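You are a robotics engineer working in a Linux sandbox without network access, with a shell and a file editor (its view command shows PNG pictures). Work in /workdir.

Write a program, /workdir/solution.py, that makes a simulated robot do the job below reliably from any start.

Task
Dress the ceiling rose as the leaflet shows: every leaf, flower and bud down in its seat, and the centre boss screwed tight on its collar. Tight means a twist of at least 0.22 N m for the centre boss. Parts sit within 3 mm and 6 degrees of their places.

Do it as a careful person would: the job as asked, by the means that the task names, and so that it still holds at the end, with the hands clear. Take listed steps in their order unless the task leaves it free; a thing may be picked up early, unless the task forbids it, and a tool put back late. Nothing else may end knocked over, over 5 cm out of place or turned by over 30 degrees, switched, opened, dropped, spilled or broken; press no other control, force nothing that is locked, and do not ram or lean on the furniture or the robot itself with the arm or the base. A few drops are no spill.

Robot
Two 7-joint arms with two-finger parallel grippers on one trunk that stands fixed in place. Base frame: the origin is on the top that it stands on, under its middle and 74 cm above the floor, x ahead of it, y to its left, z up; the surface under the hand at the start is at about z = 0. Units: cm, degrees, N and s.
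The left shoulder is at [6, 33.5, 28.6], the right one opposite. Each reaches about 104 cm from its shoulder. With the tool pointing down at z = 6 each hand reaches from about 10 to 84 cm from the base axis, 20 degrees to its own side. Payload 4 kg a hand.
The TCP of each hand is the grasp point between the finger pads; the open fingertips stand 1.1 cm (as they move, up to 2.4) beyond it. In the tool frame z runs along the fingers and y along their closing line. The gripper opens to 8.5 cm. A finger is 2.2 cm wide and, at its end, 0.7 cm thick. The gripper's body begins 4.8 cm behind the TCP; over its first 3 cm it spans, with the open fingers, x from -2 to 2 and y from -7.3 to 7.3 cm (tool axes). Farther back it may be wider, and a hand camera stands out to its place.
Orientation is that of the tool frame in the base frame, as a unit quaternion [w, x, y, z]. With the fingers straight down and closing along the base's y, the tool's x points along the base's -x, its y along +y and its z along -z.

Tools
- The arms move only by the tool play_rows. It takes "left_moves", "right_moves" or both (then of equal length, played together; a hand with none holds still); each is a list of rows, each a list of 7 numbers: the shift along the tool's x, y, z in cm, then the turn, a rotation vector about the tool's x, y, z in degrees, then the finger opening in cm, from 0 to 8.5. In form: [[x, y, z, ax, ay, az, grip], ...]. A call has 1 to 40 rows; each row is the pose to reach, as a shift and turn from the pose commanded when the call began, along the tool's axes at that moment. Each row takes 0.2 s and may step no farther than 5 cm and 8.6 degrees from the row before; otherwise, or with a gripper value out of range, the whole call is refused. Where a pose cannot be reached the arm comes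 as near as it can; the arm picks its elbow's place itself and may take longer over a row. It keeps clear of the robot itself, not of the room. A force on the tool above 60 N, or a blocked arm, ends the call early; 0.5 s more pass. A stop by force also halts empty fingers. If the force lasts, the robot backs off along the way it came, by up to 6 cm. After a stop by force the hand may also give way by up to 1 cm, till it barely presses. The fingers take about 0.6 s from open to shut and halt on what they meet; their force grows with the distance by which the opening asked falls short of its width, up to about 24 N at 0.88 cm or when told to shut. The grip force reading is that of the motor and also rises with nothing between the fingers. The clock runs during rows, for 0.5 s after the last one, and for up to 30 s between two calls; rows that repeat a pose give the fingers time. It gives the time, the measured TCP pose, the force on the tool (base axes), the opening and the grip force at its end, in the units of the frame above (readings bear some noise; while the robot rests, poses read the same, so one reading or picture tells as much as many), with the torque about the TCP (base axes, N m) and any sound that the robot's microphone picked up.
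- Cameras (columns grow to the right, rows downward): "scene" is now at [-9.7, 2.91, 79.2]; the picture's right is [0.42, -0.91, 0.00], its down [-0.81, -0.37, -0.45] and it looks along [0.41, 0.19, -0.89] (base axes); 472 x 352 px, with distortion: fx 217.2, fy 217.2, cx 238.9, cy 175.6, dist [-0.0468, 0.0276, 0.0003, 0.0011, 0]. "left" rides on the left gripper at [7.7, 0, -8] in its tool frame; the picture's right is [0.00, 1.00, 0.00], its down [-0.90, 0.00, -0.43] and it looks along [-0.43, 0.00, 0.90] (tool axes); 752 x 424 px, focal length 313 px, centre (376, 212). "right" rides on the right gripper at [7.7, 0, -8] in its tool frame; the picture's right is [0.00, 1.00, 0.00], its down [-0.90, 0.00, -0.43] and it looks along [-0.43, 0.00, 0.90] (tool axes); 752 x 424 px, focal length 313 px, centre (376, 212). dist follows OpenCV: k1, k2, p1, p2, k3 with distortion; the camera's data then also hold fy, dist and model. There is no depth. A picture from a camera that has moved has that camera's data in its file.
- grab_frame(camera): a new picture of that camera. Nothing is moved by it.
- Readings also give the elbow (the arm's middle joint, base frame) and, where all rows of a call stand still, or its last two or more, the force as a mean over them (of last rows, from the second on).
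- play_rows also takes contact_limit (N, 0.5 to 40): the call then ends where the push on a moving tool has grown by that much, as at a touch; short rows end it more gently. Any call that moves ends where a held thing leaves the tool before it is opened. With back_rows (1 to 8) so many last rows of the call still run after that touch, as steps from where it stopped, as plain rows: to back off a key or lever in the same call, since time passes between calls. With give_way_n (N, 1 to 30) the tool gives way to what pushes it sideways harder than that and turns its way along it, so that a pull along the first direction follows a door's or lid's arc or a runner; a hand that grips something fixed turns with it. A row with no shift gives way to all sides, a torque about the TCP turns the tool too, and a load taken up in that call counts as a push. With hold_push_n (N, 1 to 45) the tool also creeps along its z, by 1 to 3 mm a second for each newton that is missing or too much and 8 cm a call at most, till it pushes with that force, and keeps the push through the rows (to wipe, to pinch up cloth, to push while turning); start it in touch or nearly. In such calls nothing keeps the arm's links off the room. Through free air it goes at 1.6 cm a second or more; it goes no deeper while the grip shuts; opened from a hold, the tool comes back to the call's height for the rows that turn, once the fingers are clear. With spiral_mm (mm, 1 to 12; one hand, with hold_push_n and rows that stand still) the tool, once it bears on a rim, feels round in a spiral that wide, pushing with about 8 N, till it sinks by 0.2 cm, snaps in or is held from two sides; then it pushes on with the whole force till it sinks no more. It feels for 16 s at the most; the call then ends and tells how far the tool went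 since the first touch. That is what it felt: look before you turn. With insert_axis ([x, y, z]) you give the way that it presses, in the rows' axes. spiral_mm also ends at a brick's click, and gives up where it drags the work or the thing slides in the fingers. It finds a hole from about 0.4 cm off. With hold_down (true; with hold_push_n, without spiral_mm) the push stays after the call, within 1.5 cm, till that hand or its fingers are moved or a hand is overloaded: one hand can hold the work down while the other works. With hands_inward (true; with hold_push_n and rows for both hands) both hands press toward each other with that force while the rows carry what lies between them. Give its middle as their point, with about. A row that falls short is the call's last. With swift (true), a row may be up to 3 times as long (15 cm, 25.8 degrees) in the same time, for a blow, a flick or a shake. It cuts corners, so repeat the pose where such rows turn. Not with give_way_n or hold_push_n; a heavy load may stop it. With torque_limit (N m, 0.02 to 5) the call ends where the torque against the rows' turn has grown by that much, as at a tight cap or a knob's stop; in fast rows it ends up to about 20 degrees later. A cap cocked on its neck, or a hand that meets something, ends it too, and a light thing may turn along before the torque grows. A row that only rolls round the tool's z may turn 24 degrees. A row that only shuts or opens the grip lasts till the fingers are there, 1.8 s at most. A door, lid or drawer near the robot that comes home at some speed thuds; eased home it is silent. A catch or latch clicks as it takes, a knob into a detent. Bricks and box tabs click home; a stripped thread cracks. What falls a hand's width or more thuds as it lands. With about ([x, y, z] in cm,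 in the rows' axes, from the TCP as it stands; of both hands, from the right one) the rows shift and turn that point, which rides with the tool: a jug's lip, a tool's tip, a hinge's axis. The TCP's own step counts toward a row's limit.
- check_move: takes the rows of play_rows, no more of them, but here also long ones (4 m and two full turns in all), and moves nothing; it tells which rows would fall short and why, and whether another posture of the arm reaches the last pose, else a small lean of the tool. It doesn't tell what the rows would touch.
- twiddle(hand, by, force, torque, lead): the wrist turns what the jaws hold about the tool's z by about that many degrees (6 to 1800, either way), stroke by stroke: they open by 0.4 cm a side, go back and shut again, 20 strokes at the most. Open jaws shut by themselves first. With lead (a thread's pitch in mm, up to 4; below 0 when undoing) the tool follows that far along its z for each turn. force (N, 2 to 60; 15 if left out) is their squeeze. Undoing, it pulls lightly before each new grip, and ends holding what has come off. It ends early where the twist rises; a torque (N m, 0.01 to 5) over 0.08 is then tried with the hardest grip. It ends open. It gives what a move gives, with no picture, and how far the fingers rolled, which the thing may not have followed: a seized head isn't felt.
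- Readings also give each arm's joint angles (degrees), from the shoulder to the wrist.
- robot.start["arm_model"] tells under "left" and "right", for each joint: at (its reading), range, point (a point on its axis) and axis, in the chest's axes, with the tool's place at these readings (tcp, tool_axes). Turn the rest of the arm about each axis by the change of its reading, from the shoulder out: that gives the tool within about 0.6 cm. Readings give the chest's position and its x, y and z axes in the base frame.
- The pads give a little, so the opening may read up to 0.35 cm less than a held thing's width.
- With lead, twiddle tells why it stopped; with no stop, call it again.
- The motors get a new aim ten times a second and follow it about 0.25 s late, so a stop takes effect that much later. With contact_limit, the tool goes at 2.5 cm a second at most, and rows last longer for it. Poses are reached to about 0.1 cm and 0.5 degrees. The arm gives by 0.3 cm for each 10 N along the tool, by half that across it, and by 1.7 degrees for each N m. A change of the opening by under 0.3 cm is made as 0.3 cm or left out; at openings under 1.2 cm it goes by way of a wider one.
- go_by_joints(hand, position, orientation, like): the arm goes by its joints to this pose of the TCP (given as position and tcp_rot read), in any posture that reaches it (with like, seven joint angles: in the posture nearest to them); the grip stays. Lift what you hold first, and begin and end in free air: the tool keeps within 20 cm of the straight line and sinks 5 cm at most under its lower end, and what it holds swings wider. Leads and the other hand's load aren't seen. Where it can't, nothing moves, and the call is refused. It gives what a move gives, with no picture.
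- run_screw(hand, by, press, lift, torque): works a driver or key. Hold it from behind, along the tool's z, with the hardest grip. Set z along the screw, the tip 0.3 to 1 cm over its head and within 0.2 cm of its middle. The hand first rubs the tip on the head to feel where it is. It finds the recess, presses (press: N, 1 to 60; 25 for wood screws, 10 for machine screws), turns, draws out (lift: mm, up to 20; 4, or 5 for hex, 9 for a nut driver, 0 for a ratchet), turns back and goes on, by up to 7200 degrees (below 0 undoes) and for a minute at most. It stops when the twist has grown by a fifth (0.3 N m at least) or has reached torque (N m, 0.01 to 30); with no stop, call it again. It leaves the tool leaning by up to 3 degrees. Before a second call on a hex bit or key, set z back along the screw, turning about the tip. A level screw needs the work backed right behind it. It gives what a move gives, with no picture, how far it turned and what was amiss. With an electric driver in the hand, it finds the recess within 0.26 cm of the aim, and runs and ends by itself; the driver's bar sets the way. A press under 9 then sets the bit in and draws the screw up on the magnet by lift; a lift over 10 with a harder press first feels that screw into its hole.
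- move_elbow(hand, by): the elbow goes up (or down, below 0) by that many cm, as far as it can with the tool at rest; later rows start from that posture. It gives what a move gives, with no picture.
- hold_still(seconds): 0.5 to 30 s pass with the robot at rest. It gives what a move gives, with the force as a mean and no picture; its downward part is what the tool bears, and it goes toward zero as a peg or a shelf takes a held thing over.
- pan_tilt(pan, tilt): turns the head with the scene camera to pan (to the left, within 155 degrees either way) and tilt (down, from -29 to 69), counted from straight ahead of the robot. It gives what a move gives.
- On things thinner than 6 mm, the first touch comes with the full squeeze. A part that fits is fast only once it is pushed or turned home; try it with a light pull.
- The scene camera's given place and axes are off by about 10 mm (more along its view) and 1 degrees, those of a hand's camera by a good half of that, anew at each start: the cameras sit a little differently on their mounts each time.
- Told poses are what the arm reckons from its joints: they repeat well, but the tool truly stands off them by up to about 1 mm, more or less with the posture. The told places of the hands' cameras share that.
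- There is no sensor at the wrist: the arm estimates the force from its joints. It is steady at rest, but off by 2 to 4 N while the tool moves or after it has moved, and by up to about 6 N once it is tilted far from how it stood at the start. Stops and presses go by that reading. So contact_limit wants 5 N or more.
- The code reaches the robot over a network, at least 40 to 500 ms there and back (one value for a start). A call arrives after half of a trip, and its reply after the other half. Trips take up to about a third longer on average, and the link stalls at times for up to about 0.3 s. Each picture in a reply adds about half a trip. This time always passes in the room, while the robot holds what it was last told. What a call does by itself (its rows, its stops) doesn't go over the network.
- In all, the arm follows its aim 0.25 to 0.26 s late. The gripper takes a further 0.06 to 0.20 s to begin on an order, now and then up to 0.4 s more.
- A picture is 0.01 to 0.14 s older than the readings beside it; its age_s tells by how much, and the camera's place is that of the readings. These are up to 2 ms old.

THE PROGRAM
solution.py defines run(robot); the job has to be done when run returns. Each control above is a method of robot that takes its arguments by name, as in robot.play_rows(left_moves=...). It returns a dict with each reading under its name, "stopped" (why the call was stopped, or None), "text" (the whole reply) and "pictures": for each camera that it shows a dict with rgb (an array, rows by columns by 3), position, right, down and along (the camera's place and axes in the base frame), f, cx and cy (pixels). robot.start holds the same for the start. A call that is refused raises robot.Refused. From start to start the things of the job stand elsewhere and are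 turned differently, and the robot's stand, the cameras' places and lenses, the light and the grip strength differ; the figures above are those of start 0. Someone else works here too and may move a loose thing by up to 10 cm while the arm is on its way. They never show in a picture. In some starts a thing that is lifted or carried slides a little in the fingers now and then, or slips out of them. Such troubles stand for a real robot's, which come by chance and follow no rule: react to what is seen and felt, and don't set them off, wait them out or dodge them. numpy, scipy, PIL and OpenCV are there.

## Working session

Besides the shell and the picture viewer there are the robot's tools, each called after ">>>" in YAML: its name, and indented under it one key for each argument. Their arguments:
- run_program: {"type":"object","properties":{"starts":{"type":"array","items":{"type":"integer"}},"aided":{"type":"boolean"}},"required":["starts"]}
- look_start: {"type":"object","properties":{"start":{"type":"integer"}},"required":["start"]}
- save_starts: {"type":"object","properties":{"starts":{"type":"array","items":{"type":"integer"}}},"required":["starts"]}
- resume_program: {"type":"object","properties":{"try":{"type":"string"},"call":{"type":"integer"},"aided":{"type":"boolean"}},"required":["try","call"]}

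Start 0 reads:
t: 0.0
left_position: [45.97, 51.54, 26.22]
left_tcp_rot: [0.0, 0.0, 1.0, 0.0]
left_ft_force: [0.0, 0.0, 0.0]
left_ft_torque: [0.0, 0.0, 0.0]
left_width: 8.52
left_grasp_force: 0.0
left_joint angles: [3.2, 23.0, 40.9, 91.1, -15.6, 71.8, -139.6]
left_elbow: [22.89, 32.78, 67.08]
right_position: [37.57, 2.31, 31.32]
right_tcp_rot: [0.0, 0.001, 1.0, 0.0]
right_ft_force: [0.0, 0.0, 0.0]
right_ft_torque: [0.0, 0.0, 0.0]
right_width: 8.52
right_grasp_force: 0.0
right_joint angles: [48.2, 22.8, 0.3, 76.5, -0.1, 80.6, 132.0]
right_elbow: [17.31, -21.19, 67.41]
chest position: [0.0, -0.01, 28.57]
chest axes: [[1.0, -0.0002, 0.0], [0.0002, 1.0, 0.0], [0.0, 0.0, 1.0]]
head pan, tilt: [24.8, 63.5]
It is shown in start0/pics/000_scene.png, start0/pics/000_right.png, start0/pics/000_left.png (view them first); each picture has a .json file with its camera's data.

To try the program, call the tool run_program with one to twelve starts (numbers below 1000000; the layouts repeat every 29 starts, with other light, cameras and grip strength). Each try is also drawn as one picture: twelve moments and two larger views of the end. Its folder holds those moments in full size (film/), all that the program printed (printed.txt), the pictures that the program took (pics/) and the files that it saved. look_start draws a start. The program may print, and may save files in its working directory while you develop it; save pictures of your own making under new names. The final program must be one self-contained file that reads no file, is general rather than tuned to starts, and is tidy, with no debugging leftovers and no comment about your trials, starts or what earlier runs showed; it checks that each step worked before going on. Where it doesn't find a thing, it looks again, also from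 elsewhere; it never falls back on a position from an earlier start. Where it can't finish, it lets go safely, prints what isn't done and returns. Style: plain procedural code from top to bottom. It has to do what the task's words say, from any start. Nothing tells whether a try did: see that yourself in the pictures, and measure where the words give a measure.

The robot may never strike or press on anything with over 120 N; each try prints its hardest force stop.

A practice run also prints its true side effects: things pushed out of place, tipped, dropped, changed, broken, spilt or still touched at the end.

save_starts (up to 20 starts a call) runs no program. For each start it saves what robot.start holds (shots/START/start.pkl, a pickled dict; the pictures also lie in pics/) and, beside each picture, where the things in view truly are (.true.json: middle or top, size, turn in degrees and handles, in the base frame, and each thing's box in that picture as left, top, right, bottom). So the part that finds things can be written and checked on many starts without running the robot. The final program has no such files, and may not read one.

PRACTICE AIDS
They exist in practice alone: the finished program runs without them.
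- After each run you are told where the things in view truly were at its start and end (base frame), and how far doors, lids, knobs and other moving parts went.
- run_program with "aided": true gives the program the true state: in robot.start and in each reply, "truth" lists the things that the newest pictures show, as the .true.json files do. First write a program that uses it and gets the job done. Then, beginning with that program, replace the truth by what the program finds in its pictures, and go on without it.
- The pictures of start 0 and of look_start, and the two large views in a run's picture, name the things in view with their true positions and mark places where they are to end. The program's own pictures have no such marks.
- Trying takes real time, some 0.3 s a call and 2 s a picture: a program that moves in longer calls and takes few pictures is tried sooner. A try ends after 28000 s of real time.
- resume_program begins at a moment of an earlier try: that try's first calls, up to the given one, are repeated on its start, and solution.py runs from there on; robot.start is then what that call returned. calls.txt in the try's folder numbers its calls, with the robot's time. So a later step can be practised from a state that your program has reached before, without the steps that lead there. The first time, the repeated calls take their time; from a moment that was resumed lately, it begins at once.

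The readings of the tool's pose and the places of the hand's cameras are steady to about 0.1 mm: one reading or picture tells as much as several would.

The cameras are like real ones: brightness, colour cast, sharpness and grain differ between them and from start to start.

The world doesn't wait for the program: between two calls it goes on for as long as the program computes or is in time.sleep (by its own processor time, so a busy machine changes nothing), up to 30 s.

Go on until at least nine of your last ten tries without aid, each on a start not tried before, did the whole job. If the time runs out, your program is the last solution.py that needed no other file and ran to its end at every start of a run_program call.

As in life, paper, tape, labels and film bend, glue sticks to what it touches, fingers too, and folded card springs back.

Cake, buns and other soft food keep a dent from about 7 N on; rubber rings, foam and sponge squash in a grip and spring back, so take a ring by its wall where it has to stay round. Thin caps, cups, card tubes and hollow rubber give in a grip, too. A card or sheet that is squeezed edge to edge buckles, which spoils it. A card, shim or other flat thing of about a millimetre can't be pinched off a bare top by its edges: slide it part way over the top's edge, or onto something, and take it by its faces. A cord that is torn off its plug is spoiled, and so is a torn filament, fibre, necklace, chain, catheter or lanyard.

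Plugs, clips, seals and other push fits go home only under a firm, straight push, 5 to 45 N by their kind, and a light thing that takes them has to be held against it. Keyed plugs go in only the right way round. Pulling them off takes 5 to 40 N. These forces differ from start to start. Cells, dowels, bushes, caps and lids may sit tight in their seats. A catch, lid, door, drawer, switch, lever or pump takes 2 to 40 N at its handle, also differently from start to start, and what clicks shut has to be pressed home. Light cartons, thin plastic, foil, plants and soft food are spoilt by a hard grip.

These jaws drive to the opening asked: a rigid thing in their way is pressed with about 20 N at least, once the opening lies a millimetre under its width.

```bash
cd /workdir; ls -laR . | head -50; cat start0/pics/*.json; nproc; python3 -c "import numpy, scipy, cv2, PIL; print(numpy.__version__, scipy.__version__, cv2.__version__, PIL.__version__)"; python3 --version
```

```text
.:
total 16
drwxr-xr-x  4 agent agent 4096 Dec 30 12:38 .
drwxr-xr-x 22 root  root  4096 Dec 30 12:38 ..
drwxr-xr-x  2 agent agent 4096 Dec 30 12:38 pics
drwxr-xr-x  3 agent agent 4096 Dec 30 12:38 start0

./pics:
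total 8
drwxr-xr-x 2 agent agent 4096 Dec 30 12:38 .
drwxr-xr-x 4 agent agent 4096 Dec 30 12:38 ..

./start0:
total 12
drwxr-xr-x 3 agent agent 4096 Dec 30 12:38 .
drwxr-xr-x 4 agent agent 4096 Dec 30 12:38 ..
drwxr-xr-x 2 agent agent 4096 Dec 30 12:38 pics

./start0/pics:
total 1152
drwxr-xr-x 2 agent agent   4096 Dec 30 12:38 .
drwxr-xr-x 3 agent agent   4096 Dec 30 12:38 ..
-rw-r--r-- 1 agent agent    194 Jan  1  1970 000_left.json
-rw-r--r-- 1 agent agent 418700 Jan  1  1970 000_left.png
-rw-r--r-- 1 agent agent    193 Jan  1  1970 000_right.json
-rw-r--r-- 1 agent agent 485705 Jan  1  1970 000_right.png
-rw-r--r-- 1 agent agent    270 Jan  1  1970 000_scene.json
-rw-r--r-- 1 agent agent 246733 Jan  1  1970 000_scene.png
{"position": [38.25, 51.54, 34.14], "right": [-0.0002, 1.0, -0.0011], "down": [0.9026, 0.0007, 0.4306], "along": [0.4306, -0.0009, -0.9026], "f": 313.4, "cx": 376.0, "cy": 212.0, "age_s": 0.032}{"position": [29.97, 2.29, 39.21], "right": [0.0012, 1.0, -0.0007], "down": [0.9023, -0.0008, 0.4313], "along": [0.4313, -0.0011, -0.9023], "f": 313.4, "cx": 376.0, "cy": 212.0, "age_s": 0.047}{"position": [-9.7, 2.91, 79.2], "right": [0.4188, -0.9081, 0.0], "down": [-0.8123, -0.3746, -0.4469], "along": [0.4058, 0.1872, -0.8946], "f": 217.2, "cx": 238.9, "cy": 175.6, "fy": 217.2, "dist": [-0.0468, 0.0276, 0.0003, 0.0011, 0], "model": "radial", "age_s": 0.044}2
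2.3.5 1.16.1 4.12.0 12.3.0
Python 3.13.15
```

View /workdir/start0/pics/000_scene.png

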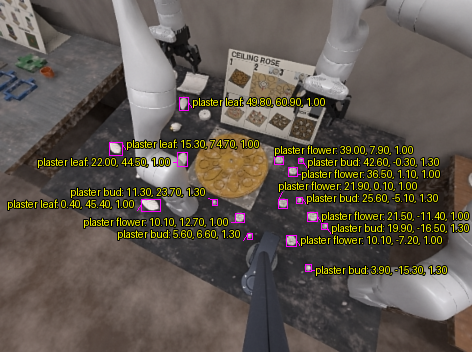

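View /workdir/start0/pics/000_right.png

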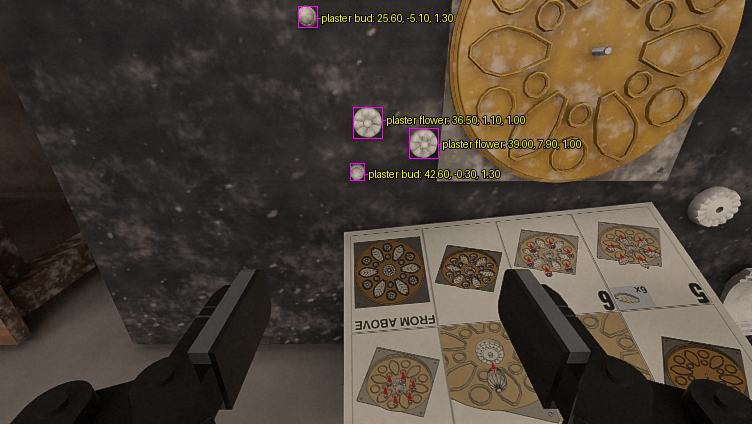

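View /workdir/start0/pics/000_left.png

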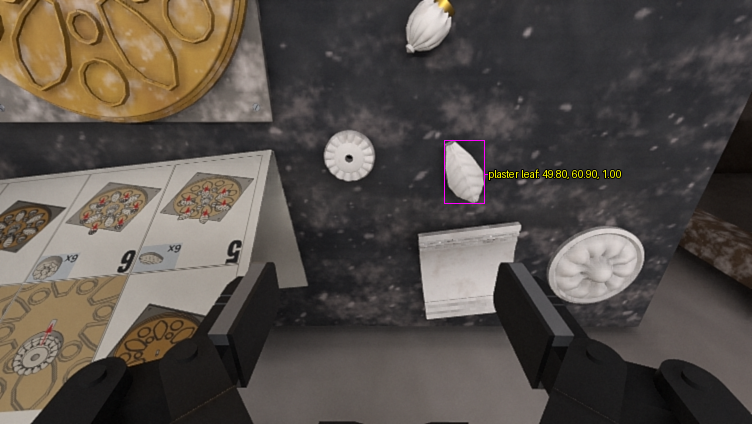

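>>> save_starts:
  starts: [0,1,2,3,4,5,6,7,8,9,10,11,12,13,14,15,16,17,18,19]

```text
shots/0: start.pkl, pics/000_scene.true.json, pics/000_right.true.json, pics/000_left.true.json
shots/1: start.pkl, pics/000_scene.true.json, pics/000_right.true.json, pics/000_left.true.json
shots/2: start.pkl, pics/000_scene.true.json, pics/000_right.true.json, pics/000_left.true.json
shots/3: start.pkl, pics/000_scene.true.json, pics/000_right.true.json, pics/000_left.true.json
shots/4: start.pkl, pics/000_scene.true.json, pics/000_right.true.json, pics/000_left.true.json
shots/5: start.pkl, pics/000_scene.true.json, pics/000_right.true.json, pics/000_left.true.json
shots/6: start.pkl, pics/000_scene.true.json, pics/000_right.true.json, pics/000_left.true.json
shots/7: start.pkl, pics/000_scene.true.json, pics/000_right.true.json, pics/000_left.true.json
shots/8: start.pkl, pics/000_scene.true.json, pics/000_right.true.json, pics/000_left.true.json
shots/9: start.pkl, pics/000_scene.true.json, pics/000_right.true.json, pics/000_left.true.json
shots/10: start.pkl, pics/000_scene.true.json, pics/000_right.true.json, pics/000_left.true.json
shots/11: start.pkl, pics/000_scene.true.json, pics/000_right.true.json, pics/000_left.true.json
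shots/12: start.pkl, pics/000_scene.true.json, pics/000_right.true.json, pics/000_left.true.json
shots/13: start.pkl, pics/000_scene.true.json, pics/000_right.true.json, pics/000_left.true.json
shots/14: start.pkl, pics/000_scene.true.json, pics/000_right.true.json, pics/000_left.true.json
shots/15: start.pkl, pics/000_scene.true.json, pics/000_right.true.json, pics/000_left.true.json
shots/16: start.pkl, pics/000_scene.true.json, pics/000_right.true.json, pics/000_left.true.json
shots/17: start.pkl, pics/000_scene.true.json, pics/000_right.true.json, pics/000_left.true.json
shots/18: start.pkl, pics/000_scene.true.json, pics/000_right.true.json, pics/000_left.true.json
shots/19: start.pkl, pics/000_scene.true.json, pics/000_right.true.json, pics/000_left.true.json
```

>>> look_start:
  start: 1

```text
t: 0.0
left_position: [50.52, 39.66, 31.01]
left_tcp_rot: [0.0, 0.001, 1.0, 0.0]
left_ft_force: [0.0, 0.0, 0.0]
left_ft_torque: [0.0, 0.0, 0.0]
left_width: 8.52
left_grasp_force: 0.1
left_joint angles: [30.0, 27.3, 61.6, 83.2, -23.9, 83.6, -148.4]
left_elbow: [23.6, 23.88, 65.71]
right_position: [45.08, -8.91, 26.62]
right_tcp_rot: [-0.001, 0.001, 1.0, 0.0]
right_ft_force: [0.0, 0.0, 0.0]
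right_ft_torque: [0.0, 0.0, 0.0]
right_width: 8.52
right_grasp_force: 0.0
right_joint angles: [11.9, 25.6, -29.8, 85.0, 12.9, 73.0, 136.9]
right_elbow: [23.6, -29.9, 66.71]
chest position: [-0.02, -0.0, 28.57]
chest axes: [[1.0, -0.0002, 0.0], [0.0002, 1.0, 0.0], [0.0, 0.0, 1.0]]
head pan, tilt: [16.1, 59.8]
pictures: runs/002_start1/pics/000_scene.png, runs/002_start1/pics/000_right.png, runs/002_start1/pics/000_left.png
```

```bash
cd /workdir; ls -R . | head -60
```

```text
.:
pics
runs
shots
start0

./pics:

./runs:
002_start1

./runs/002_start1:
pics

./runs/002_start1/pics:
000_left.json
000_left.png
000_right.json
000_right.png
000_scene.json
000_scene.png

./shots:
0
1
10
11
12
13
14
15
16
17
18
19
2
3
4
5
6
7
8
9

./shots/0:
pics
start.pkl

./shots/0/pics:
000_left.json
000_left.png
000_left.true.json
000_right.json
000_right.png
000_right.true.json
000_scene.json
000_scene.png
000_scene.true.json

./shots/1:
```

```bash
cd /workdir; cat shots/0/pics/000_scene.true.json; echo; cat shots/0/pics/000_left.true.json; echo; python3 -c "
import pickle
d=pickle.load(open('shots/0/start.pkl','rb'))
for k,v in d.items():
    if k=='pictures':
        for c,p in v.items(): print(c,{a:(b if a!='rgb' else b.shape) for a,b in p.items()})
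    else: print(k,repr(v))
"
```

```text
{"time_s": 0.0, "things": [{"name": "plaster leaf", "centre": [15.3, 74.7, 1.0], "size": [7.6, 4.0, 2.0], "yaw": -109.0, "tilt": 0, "foot_top_z": [0.0, 2.0], "box": [109, 142, 122, 155]}, {"name": "plaster flower", "centre": [10.1, -7.2, 1.0], "size": [3.4, 3.4, 2.0], "yaw": -94.0, "tilt": 0, "foot_top_z": [0.0, 2.0], "box": [286, 235, 296, 246]}, {"name": "plaster bud", "centre": [11.3, 23.7, 1.3], "size": [1.8, 1.8, 2.6], "yaw": -71.0, "tilt": 0, "foot_top_z": [0.0, 2.6], "box": [212, 199, 217, 205]}, {"name": "plaster leaf", "centre": [49.8, 60.9, 1.0], "size": [7.6, 4.0, 2.0], "yaw": 27.0, "tilt": 0, "foot_top_z": [0.0, 2.0], "box": [179, 97, 188, 110]}, {"name": "plaster flower", "centre": [21.5, -11.4, 1.0], "size": [3.4, 3.4, 2.0], "yaw": -136.0, "tilt": 0, "foot_top_z": [0.0, 2.0], "box": [307, 212, 317, 221]}, {"name": "plaster bud", "centre": [42.6, -0.3, 1.3], "size": [1.8, 1.8, 2.6], "yaw": 156.0, "tilt": 0, "foot_top_z": [0.0, 2.6], "box": [298, 158, 303, 163]}, {"name": "plaster flower", "centre": [39.0, 7.9, 1.0], "size": [3.4, 3.4, 2.0], "yaw": 13.0, "tilt": 0, "foot_top_z": [0.0, 2.0], "box": [274, 156, 283, 164]}, {"name": "plaster bud", "centre": [5.6, 6.6, 1.3], "size": [1.8, 1.8, 2.6], "yaw": -16.0, "tilt": 0, "foot_top_z": [0.0, 2.6], "box": [247, 233, 252, 239]}, {"name": "plaster leaf", "centre": [22.0, 44.5, 1.0], "size": [7.6, 4.0, 2.0], "yaw": 20.0, "tilt": 0, "foot_top_z": [0.0, 2.0], "box": [177, 152, 187, 166]}, {"name": "plaster flower", "centre": [21.9, 0.1, 1.0], "size": [3.4, 3.4, 2.0], "yaw": 145.0, "tilt": 0, "foot_top_z": [0.0, 2.0], "box": [278, 199, 287, 208]}, {"name": "plaster bud", "centre": [3.9, -15.3, 1.3], "size": [1.8, 1.8, 2.6], "yaw": -123.0, "tilt": 0, "foot_top_z": [0.0, 2.6], "box":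 [305, 264, 311, 271]}, {"name": "plaster leaf", "centre": [0.4, 45.4, 1.0], "size": [7.6, 4.0, 2.0], "yaw": -89.0, "tilt": 0, "foot_top_z": [0.0, 2.0], "box": [141, 199, 160, 211]}, {"name": "plaster flower", "centre": [10.1, 12.7, 1.0], "size": [3.4, 3.4, 2.0], "yaw": -86.0, "tilt": 0, "foot_top_z": [0.0, 2.0], "box": [235, 213, 244, 222]}, {"name": "plaster bud", "centre": [25.6, -5.1, 1.3], "size": [1.8, 1.8, 2.6], "yaw": 178.0, "tilt": 0, "foot_top_z": [0.0, 2.6], "box": [296, 197, 302, 203]}, {"name": "plaster flower", "centre": [36.5, 1.1, 1.0], "size": [3.4, 3.4, 2.0], "yaw": 145.0, "tilt": 0, "foot_top_z": [0.0, 2.0], "box": [288, 167, 297, 176]}, {"name": "plaster bud", "centre": [19.9, -16.5, 1.3], "size": [1.8, 1.8, 2.6], "yaw": 69.0, "tilt": 0, "foot_top_z": [0.0, 2.6], "box": [321, 223, 327, 229]}]}
{"time_s": 0.0, "things": [{"name": "plaster leaf", "centre": [15.3, 74.7, 1.0], "size": [7.6, 4.0, 2.0], "yaw": -109.0, "tilt": 0, "foot_top_z": [0.0, 2.0]}, {"name": "plaster flower", "centre": [10.1, -7.2, 1.0], "size": [3.4, 3.4, 2.0], "yaw": -94.0, "tilt": 0, "foot_top_z": [0.0, 2.0]}, {"name": "plaster bud", "centre": [11.3, 23.7, 1.3], "size": [1.8, 1.8, 2.6], "yaw": -71.0, "tilt": 0, "foot_top_z": [0.0, 2.6]}, {"name": "plaster leaf", "centre": [49.8, 60.9, 1.0], "size": [7.6, 4.0, 2.0], "yaw": 27.0, "tilt": 0, "foot_top_z": [0.0, 2.0], "box": [444, 140, 484, 203]}, {"name": "plaster flower", "centre": [21.5, -11.4, 1.0], "size": [3.4, 3.4, 2.0], "yaw": -136.0, "tilt": 0, "foot_top_z": [0.0, 2.0]}, {"name": "plaster bud", "centre": [42.6, -0.3, 1.3], "size": [1.8, 1.8, 2.6], "yaw": 156.0, "tilt": 0, "foot_top_z": [0.0, 2.6]}, {"name": "plaster flower", "centre": [39.0, 7.9, 1.0], "size": [3.4, 3.4, 2.0], "yaw": 13.0, "tilt": 0, "foot_top_z": [0.0, 2.0]},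 {"name": "plaster bud", "centre": [5.6, 6.6, 1.3], "size": [1.8, 1.8, 2.6], "yaw": -16.0, "tilt": 0, "foot_top_z": [0.0, 2.6]}, {"name": "plaster leaf", "centre": [22.0, 44.5, 1.0], "size": [7.6, 4.0, 2.0], "yaw": 20.0, "tilt": 0, "foot_top_z": [0.0, 2.0]}, {"name": "plaster flower", "centre": [21.9, 0.1, 1.0], "size": [3.4, 3.4, 2.0], "yaw": 145.0, "tilt": 0, "foot_top_z": [0.0, 2.0]}, {"name": "plaster bud", "centre": [3.9, -15.3, 1.3], "size": [1.8, 1.8, 2.6], "yaw": -123.0, "tilt": 0, "foot_top_z": [0.0, 2.6]}, {"name": "plaster leaf", "centre": [0.4, 45.4, 1.0], "size": [7.6, 4.0, 2.0], "yaw": -89.0, "tilt": 0, "foot_top_z": [0.0, 2.0]}, {"name": "plaster flower", "centre": [10.1, 12.7, 1.0], "size": [3.4, 3.4, 2.0], "yaw": -86.0, "tilt": 0, "foot_top_z": [0.0, 2.0]}, {"name": "plaster bud", "centre": [25.6, -5.1, 1.3], "size": [1.8, 1.8, 2.6], "yaw": 178.0, "tilt": 0, "foot_top_z": [0.0, 2.6]}, {"name": "plaster flower", "centre": [36.5, 1.1, 1.0], "size": [3.4, 3.4, 2.0], "yaw": 145.0, "tilt": 0, "foot_top_z": [0.0, 2.0]}, {"name": "plaster bud", "centre": [19.9, -16.5, 1.3], "size": [1.8, 1.8, 2.6], "yaw": 69.0, "tilt": 0, "foot_top_z": [0.0, 2.6]}]}
stopped None
text 't: 0.0\nleft_position: [45.97, 51.54, 26.22]\nleft_tcp_rot: [0.0, 0.0, 1.0, 0.0]\nleft_ft_force: [0.0, 0.0, 0.0]\nleft_ft_torque: [0.0, 0.0, 0.0]\nleft_width: 8.52\nleft_grasp_force: 0.0\nleft_joint angles: [3.2, 23.0, 40.9, 91.1, -15.6, 71.8, -139.6]\nleft_elbow: [22.89, 32.78, 67.08]\nright_position: [37.57, 2.31, 31.32]\nright_tcp_rot: [0.0, 0.001, 1.0, 0.0]\nright_ft_force: [0.0, 0.0, 0.0]\nright_ft_torque: [0.0, 0.0, 0.0]\nright_width: 8.52\nright_grasp_force: 0.0\nright_joint angles: [48.2, 22.8, 0.3, 76.5, -0.1, 80.6, 132.0]\nright_elbow: [17.31, -21.19, 67.41]\nchest position: [0.0, -0.01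, 28.57]\nchest axes: [[1.0, -0.0002, 0.0], [0.0002, 1.0, 0.0], [0.0, 0.0, 1.0]]\nhead pan, tilt: [24.8, 63.5]'
t 0.0
left_position [45.97, 51.54, 26.22]
left_tcp_rot [0.0, 0.0, 1.0, 0.0]
left_ft_force [0.0, 0.0, 0.0]
left_ft_torque [0.0, 0.0, 0.0]
left_width 8.52
left_grasp_force 0.0
left_joint angles [3.2, 23.0, 40.9, 91.1, -15.6, 71.8, -139.6]
left_elbow [22.89, 32.78, 67.08]
right_position [37.57, 2.31, 31.32]
right_tcp_rot [0.0, 0.001, 1.0, 0.0]
right_ft_force [0.0, 0.0, 0.0]
right_ft_torque [0.0, 0.0, 0.0]
right_width 8.52
right_grasp_force 0.0
right_joint angles [48.2, 22.8, 0.3, 76.5, -0.1, 80.6, 132.0]
right_elbow [17.31, -21.19, 67.41]
chest position [0.0, -0.01, 28.57]
chest axes [[1.0, -0.0002, 0.0], [0.0002, 1.0, 0.0], [0.0, 0.0, 1.0]]
head pan, tilt [24.8, 63.5]
scene {'position': array([-9.7 ,  2.91, 79.2 ]), 'right': array([ 0.4188, -0.9081,  0.    ]), 'down': array([-0.8123, -0.3746, -0.4469]), 'along': array([ 0.4058,  0.1872, -0.8946]), 'f': 217.2, 'cx': 238.9, 'cy': 175.6, 'fy': 217.2, 'dist': array([-0.0468,  0.0276,  0.0003,  0.0011,  0.    ]), 'model': 'radial', 'age_s': 0.044, 'rgb': (352, 472, 3)}
right {'position': array([29.97,  2.29, 39.21]), 'right': array([ 1.2e-03,  1.0e+00, -7.0e-04]), 'down': array([ 9.023e-01, -8.000e-04,  4.313e-01]), 'along': array([ 0.4313, -0.0011, -0.9023]), 'f': 313.4, 'cx': 376.0, 'cy': 212.0, 'age_s': 0.047, 'rgb': (424, 752, 3)}
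left {'position': array([38.25, 51.54, 34.14]), 'right': array([-2.0e-04,  1.0e+00, -1.1e-03]), 'down': array([9.026e-01, 7.000e-04, 4.306e-01]), 'along': array([ 4.306e-01, -9.000e-04, -9.026e-01]), 'f': 313.4, 'cx': 376.0, 'cy': 212.0, 'age_s': 0.032, 'rgb': (424, 752, 3)}
arm_model {'left': {'at': [3.19, 23.02, 40.9, 91.05, -15.62, 71.8, -139.62], 'range': [[-175.0, 175.0], [-126.0, 126.0], [-175.0, 175.0], [2.0, 145.0], [-175.0, 175.0], [-117.0, 117.0], [-175.0, 175.0]], 'point': [[6.0, 33.0, -12.83], [6.03, 33.54, 0.0], [14.28, 33.72, 19.37], [22.85, 32.76, 38.57], [38.29, 45.08, 31.89], [45.97, 51.58, 28.58], [45.98, 51.57, 11.83]], 'axis': [[0.0, 0.0, -1.0], [0.0556, 0.9985, 0.0], [0.3905, -0.0218, 0.9204], [-0.5596, 0.7882, 0.256], [0.7237, 0.6153, -0.3125], [-0.6477, 0.7619, 0.0002], [-0.0003, 0.0001, -1.0]], 'slides': [False, False, False, False, False, False, False], 'tcp': [45.97, 51.57, -2.37], 'tool_axes': [[-1.0, 0.0003, 0.0003], [0.0003, 1.0, 0.0001], [-0.0003, 0.0001, -1.0]]}, 'right': {'at': [48.22, 22.81, 0.29, 76.51, -0.11, 80.63, 131.96], 'range': [[-175.0, 175.0], [-126.0, 126.0], [-175.0, 175.0], [2.0, 145.0], [-175.0, 175.0], [-117.0, 117.0], [-175.0, 175.0]], 'point': [[6.0, -33.0, -12.83], [6.4, -33.36, 0.0], [12.31, -27.7, 19.4], [17.27, -21.19, 38.79], [30.58, -5.49, 35.41], [37.57, 2.28, 33.69], [37.56, 2.3, 16.94]], 'axis': [[0.0, 0.0, 1.0], [-0.7458, 0.6662, 0.0], [-0.2583, -0.2892, -0.9218], [-0.7426, 0.6697, -0.002], [-0.6611, -0.7326, 0.1621], [-0.7424, 0.6699, 0.0], [-0.0005, -0.0006, 1.0]], 'slides': [False, False, False, False, False, False, False], 'tcp': [37.57, 2.31, 2.74], 'tool_axes': [[-1.0, 0.0017, -0.0005], [0.0017, 1.0, 0.0006], [0.0005, 0.0006, -1.0]]}}
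```

View /workdir/runs/002_start1/pics/000_scene.png

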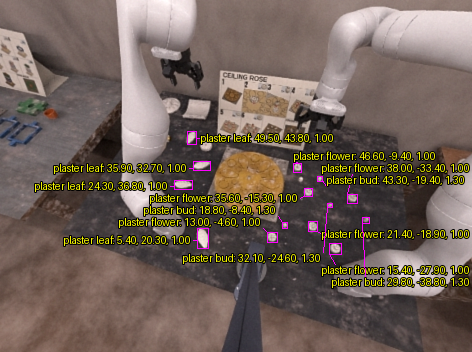

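```bash
cd /workdir; mkdir -p v; cat > sheet.py <<'E'
import sys,pickle,cv2,numpy as np
def load(s): return pickle.load(open(f'shots/{s}/start.pkl','rb'))
ims=[]
for s in range(0,12):
    d=load(s); im=d['pictures']['scene']['rgb'][:,:,::-1].copy()
    print(s, im.shape, d['pictures']['left']['rgb'].shape, d['head pan, tilt'], d['left_position'], d['right_position'], d['pictures']['scene']['position'], d['pictures']['scene']['f'], d['pictures']['left']['f'],d['pictures']['right']['f'], d['chest position'])
    im=cv2.resize(im,(472,352))
    cv2.putText(im,str(s),(5,20),0,0.7,(0,255,0),2)
    ims.append(im)
cv2.imwrite('v/sheet.png',np.vstack([np.hstack(ims[i:i+4]) for i in range(0,12,4)]))
E
python3 sheet.py
```

```text
0 (352, 472, 3) (424, 752, 3) [24.8, 63.5] [45.97, 51.54, 26.22] [37.57, 2.31, 31.32] [-9.7   2.91 79.2 ] 217.2 313.4 313.4 [0.0, -0.01, 28.57]
1 (352, 472, 3) (424, 752, 3) [16.1, 59.8] [50.52, 39.66, 31.01] [45.08, -8.91, 26.62] [-8.85  2.06 79.65] 208.6 313.4 313.4 [-0.02, -0.0, 28.57]
2 (352, 472, 3) (424, 752, 3) [-16.4, 64.4] [45.64, -5.5, 36.4] [36.29, -53.4, 33.81] [-9.49 -1.92 79.08] 204.1 313.4 313.4 [0.01, -0.0, 28.58]
3 (352, 472, 3) (424, 752, 3) [6.8, 66.1] [46.3, 28.54, 27.35] [43.49, -14.93, 31.19] [-9.51  0.78 78.88] 190.1 313.4 313.4 [0.01, -0.01, 28.58]
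4 (352, 472, 3) (424, 752, 3) [2.6, 62.1] [45.13, 8.82, 31.32] [36.93, -27.32, 35.73] [-8.89  0.33 79.37] 189.1 313.4 313.4 [-0.01, 0.02, 28.59]
5 (352, 472, 3) (424, 752, 3) [20.1, 63.5] [36.7, 50.89, 32.37] [37.54, 2.38, 34.6] [-9.49  2.38 79.19] 208.9 313.4 313.4 [0.0, -0.0, 28.58]
6 (352, 472, 3) (424, 752, 3) [-13.2, 63.5] [45.96, -0.94, 36.3] [41.65, -56.22, 32.68] [-9.26 -1.57 79.19] 252.0 313.4 313.4 [-0.0, -0.01, 28.58]
7 (352, 472, 3) (424, 752, 3) [-9.4, 66.1] [45.6, -5.72, 36.31] [46.91, -45.47, 29.34] [-9.55 -1.06 78.88] 250.4 313.4 313.4 [0.02, 0.02, 28.57]
8 (352, 472, 3) (424, 752, 3) [7.4, 63.2] [42.67, 17.09, 28.43] [46.4, -28.28, 34.48] [-9.09  0.9  79.23] 182.6 313.4 313.4 [0.01, -0.01, 28.59]
9 (352, 472, 3) (424, 752, 3) [-3.7, 68.8] [53.85, 7.33, 34.01] [37.66, -26.4, 35.17] [-9.87 -0.39 78.59] 192.8 313.4 313.4 [0.01, 0.0, 28.57]
10 (352, 472, 3) (424, 752, 3) [13.0, 61.1] [49.79, 48.09, 30.79] [37.62, -0.14, 34.36] [-8.92  1.64 79.48] 204.9 313.4 313.4 [0.01, -0.0, 28.59]
11 (352, 472, 3) (424, 752, 3) [3.5, 66.0] [45.62, 6.19, 36.42] [46.39, -28.37, 34.24] [-9.45  0.4  78.89] 247.6 313.4 313.4 [0.0, 0.01, 28.58]
```

View /workdir/v/sheet.png

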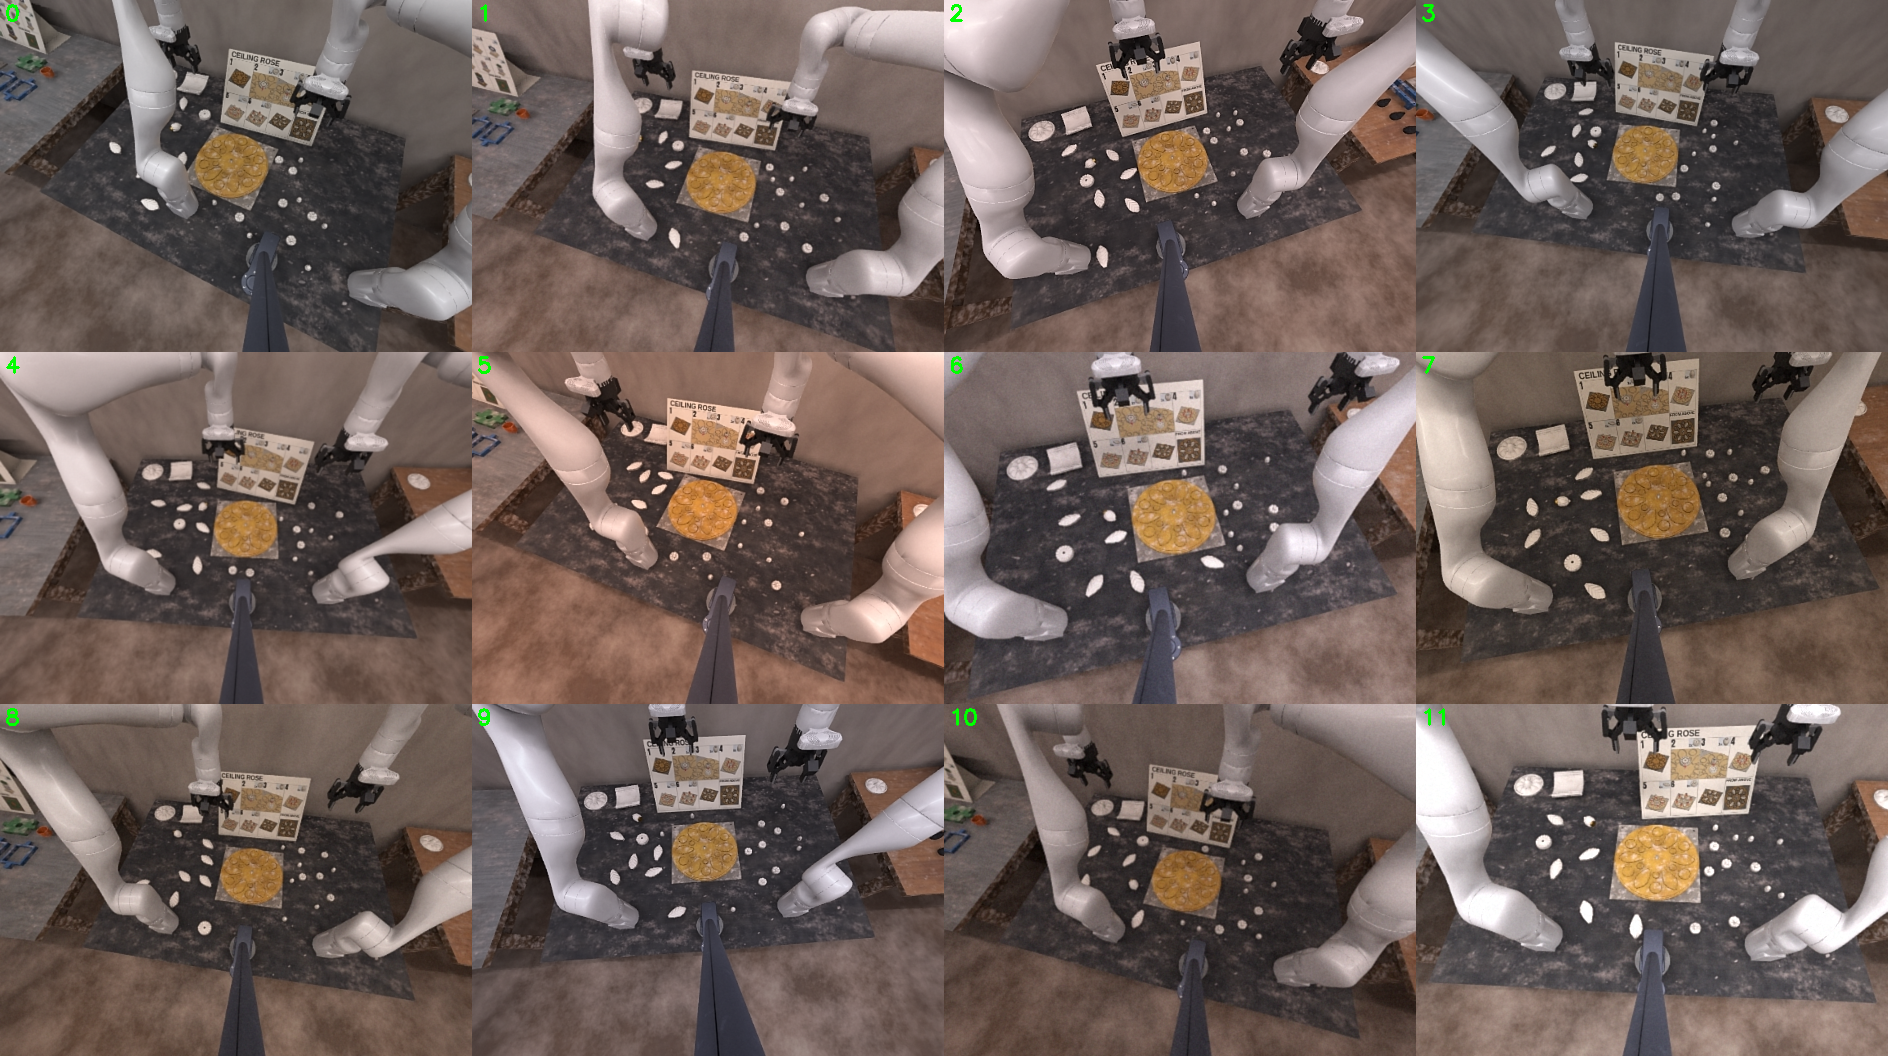

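```bash
cd /workdir; cat > sheet2.py <<'E'
import sys,pickle,cv2,numpy as np
def load(s): return pickle.load(open(f'shots/{s}/start.pkl','rb'))
ims=[]
for s in [2,4,6,7,9,11]:
    d=load(s)
    for c in ['left','right']:
        im=d['pictures'][c]['rgb'][:,:,::-1].copy()
        im=im[::-1,::-1].copy()
        cv2.putText(im,str(s)+c,(5,20),0,0.7,(0,255,0),2)
        ims.append(im)
cv2.imwrite('v/sheet2.png',np.vstack([np.hstack(ims[i:i+3]) for i in range(0,12,3)]))
E
python3 sheet2.py
```

```text
(no output)
```

View /workdir/v/sheet2.png

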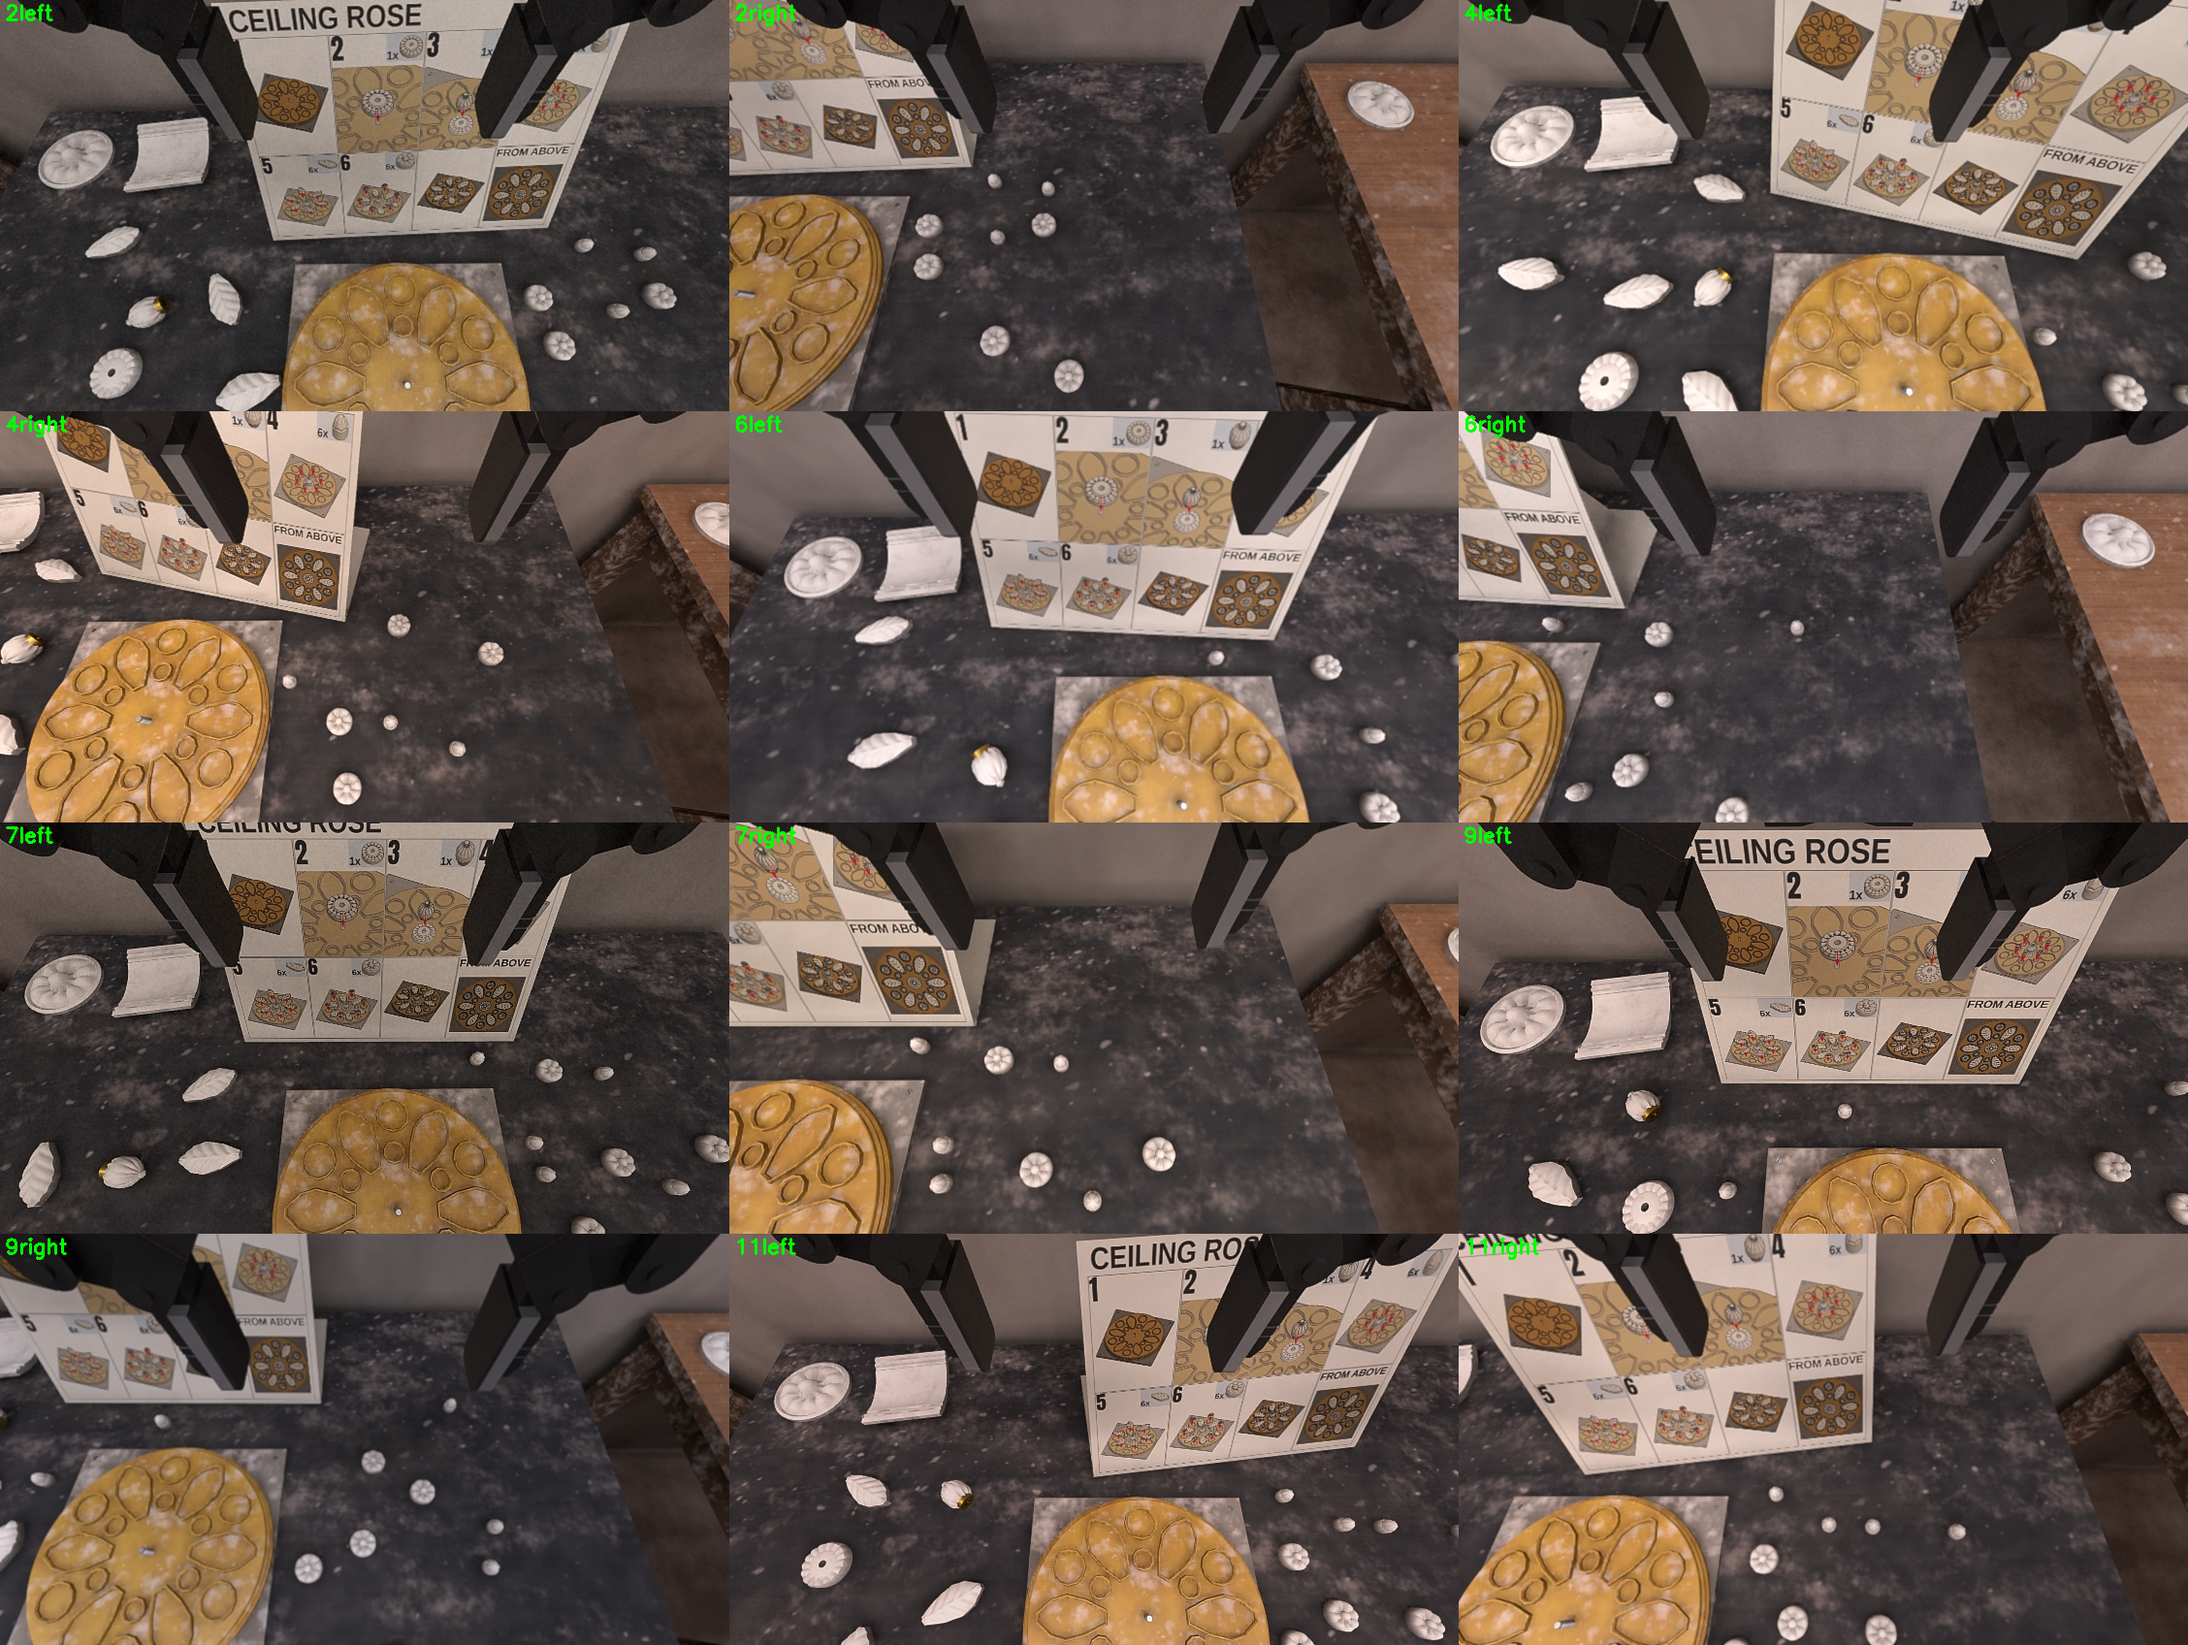

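>>> save_starts:
  starts: [20,21,22,23,24,25,26,27,28]

```text
shots/20: start.pkl, pics/000_scene.true.json, pics/000_right.true.json, pics/000_left.true.json
shots/21: start.pkl, pics/000_scene.true.json, pics/000_right.true.json, pics/000_left.true.json
shots/22: start.pkl, pics/000_scene.true.json, pics/000_right.true.json, pics/000_left.true.json
shots/23: start.pkl, pics/000_scene.true.json, pics/000_right.true.json, pics/000_left.true.json
shots/24: start.pkl, pics/000_scene.true.json, pics/000_right.true.json, pics/000_left.true.json
shots/25: start.pkl, pics/000_scene.true.json, pics/000_right.true.json, pics/000_left.true.json
shots/26: start.pkl, pics/000_scene.true.json, pics/000_right.true.json, pics/000_left.true.json
shots/27: start.pkl, pics/000_scene.true.json, pics/000_right.true.json, pics/000_left.true.json
shots/28: start.pkl, pics/000_scene.true.json, pics/000_right.true.json, pics/000_left.true.json
```

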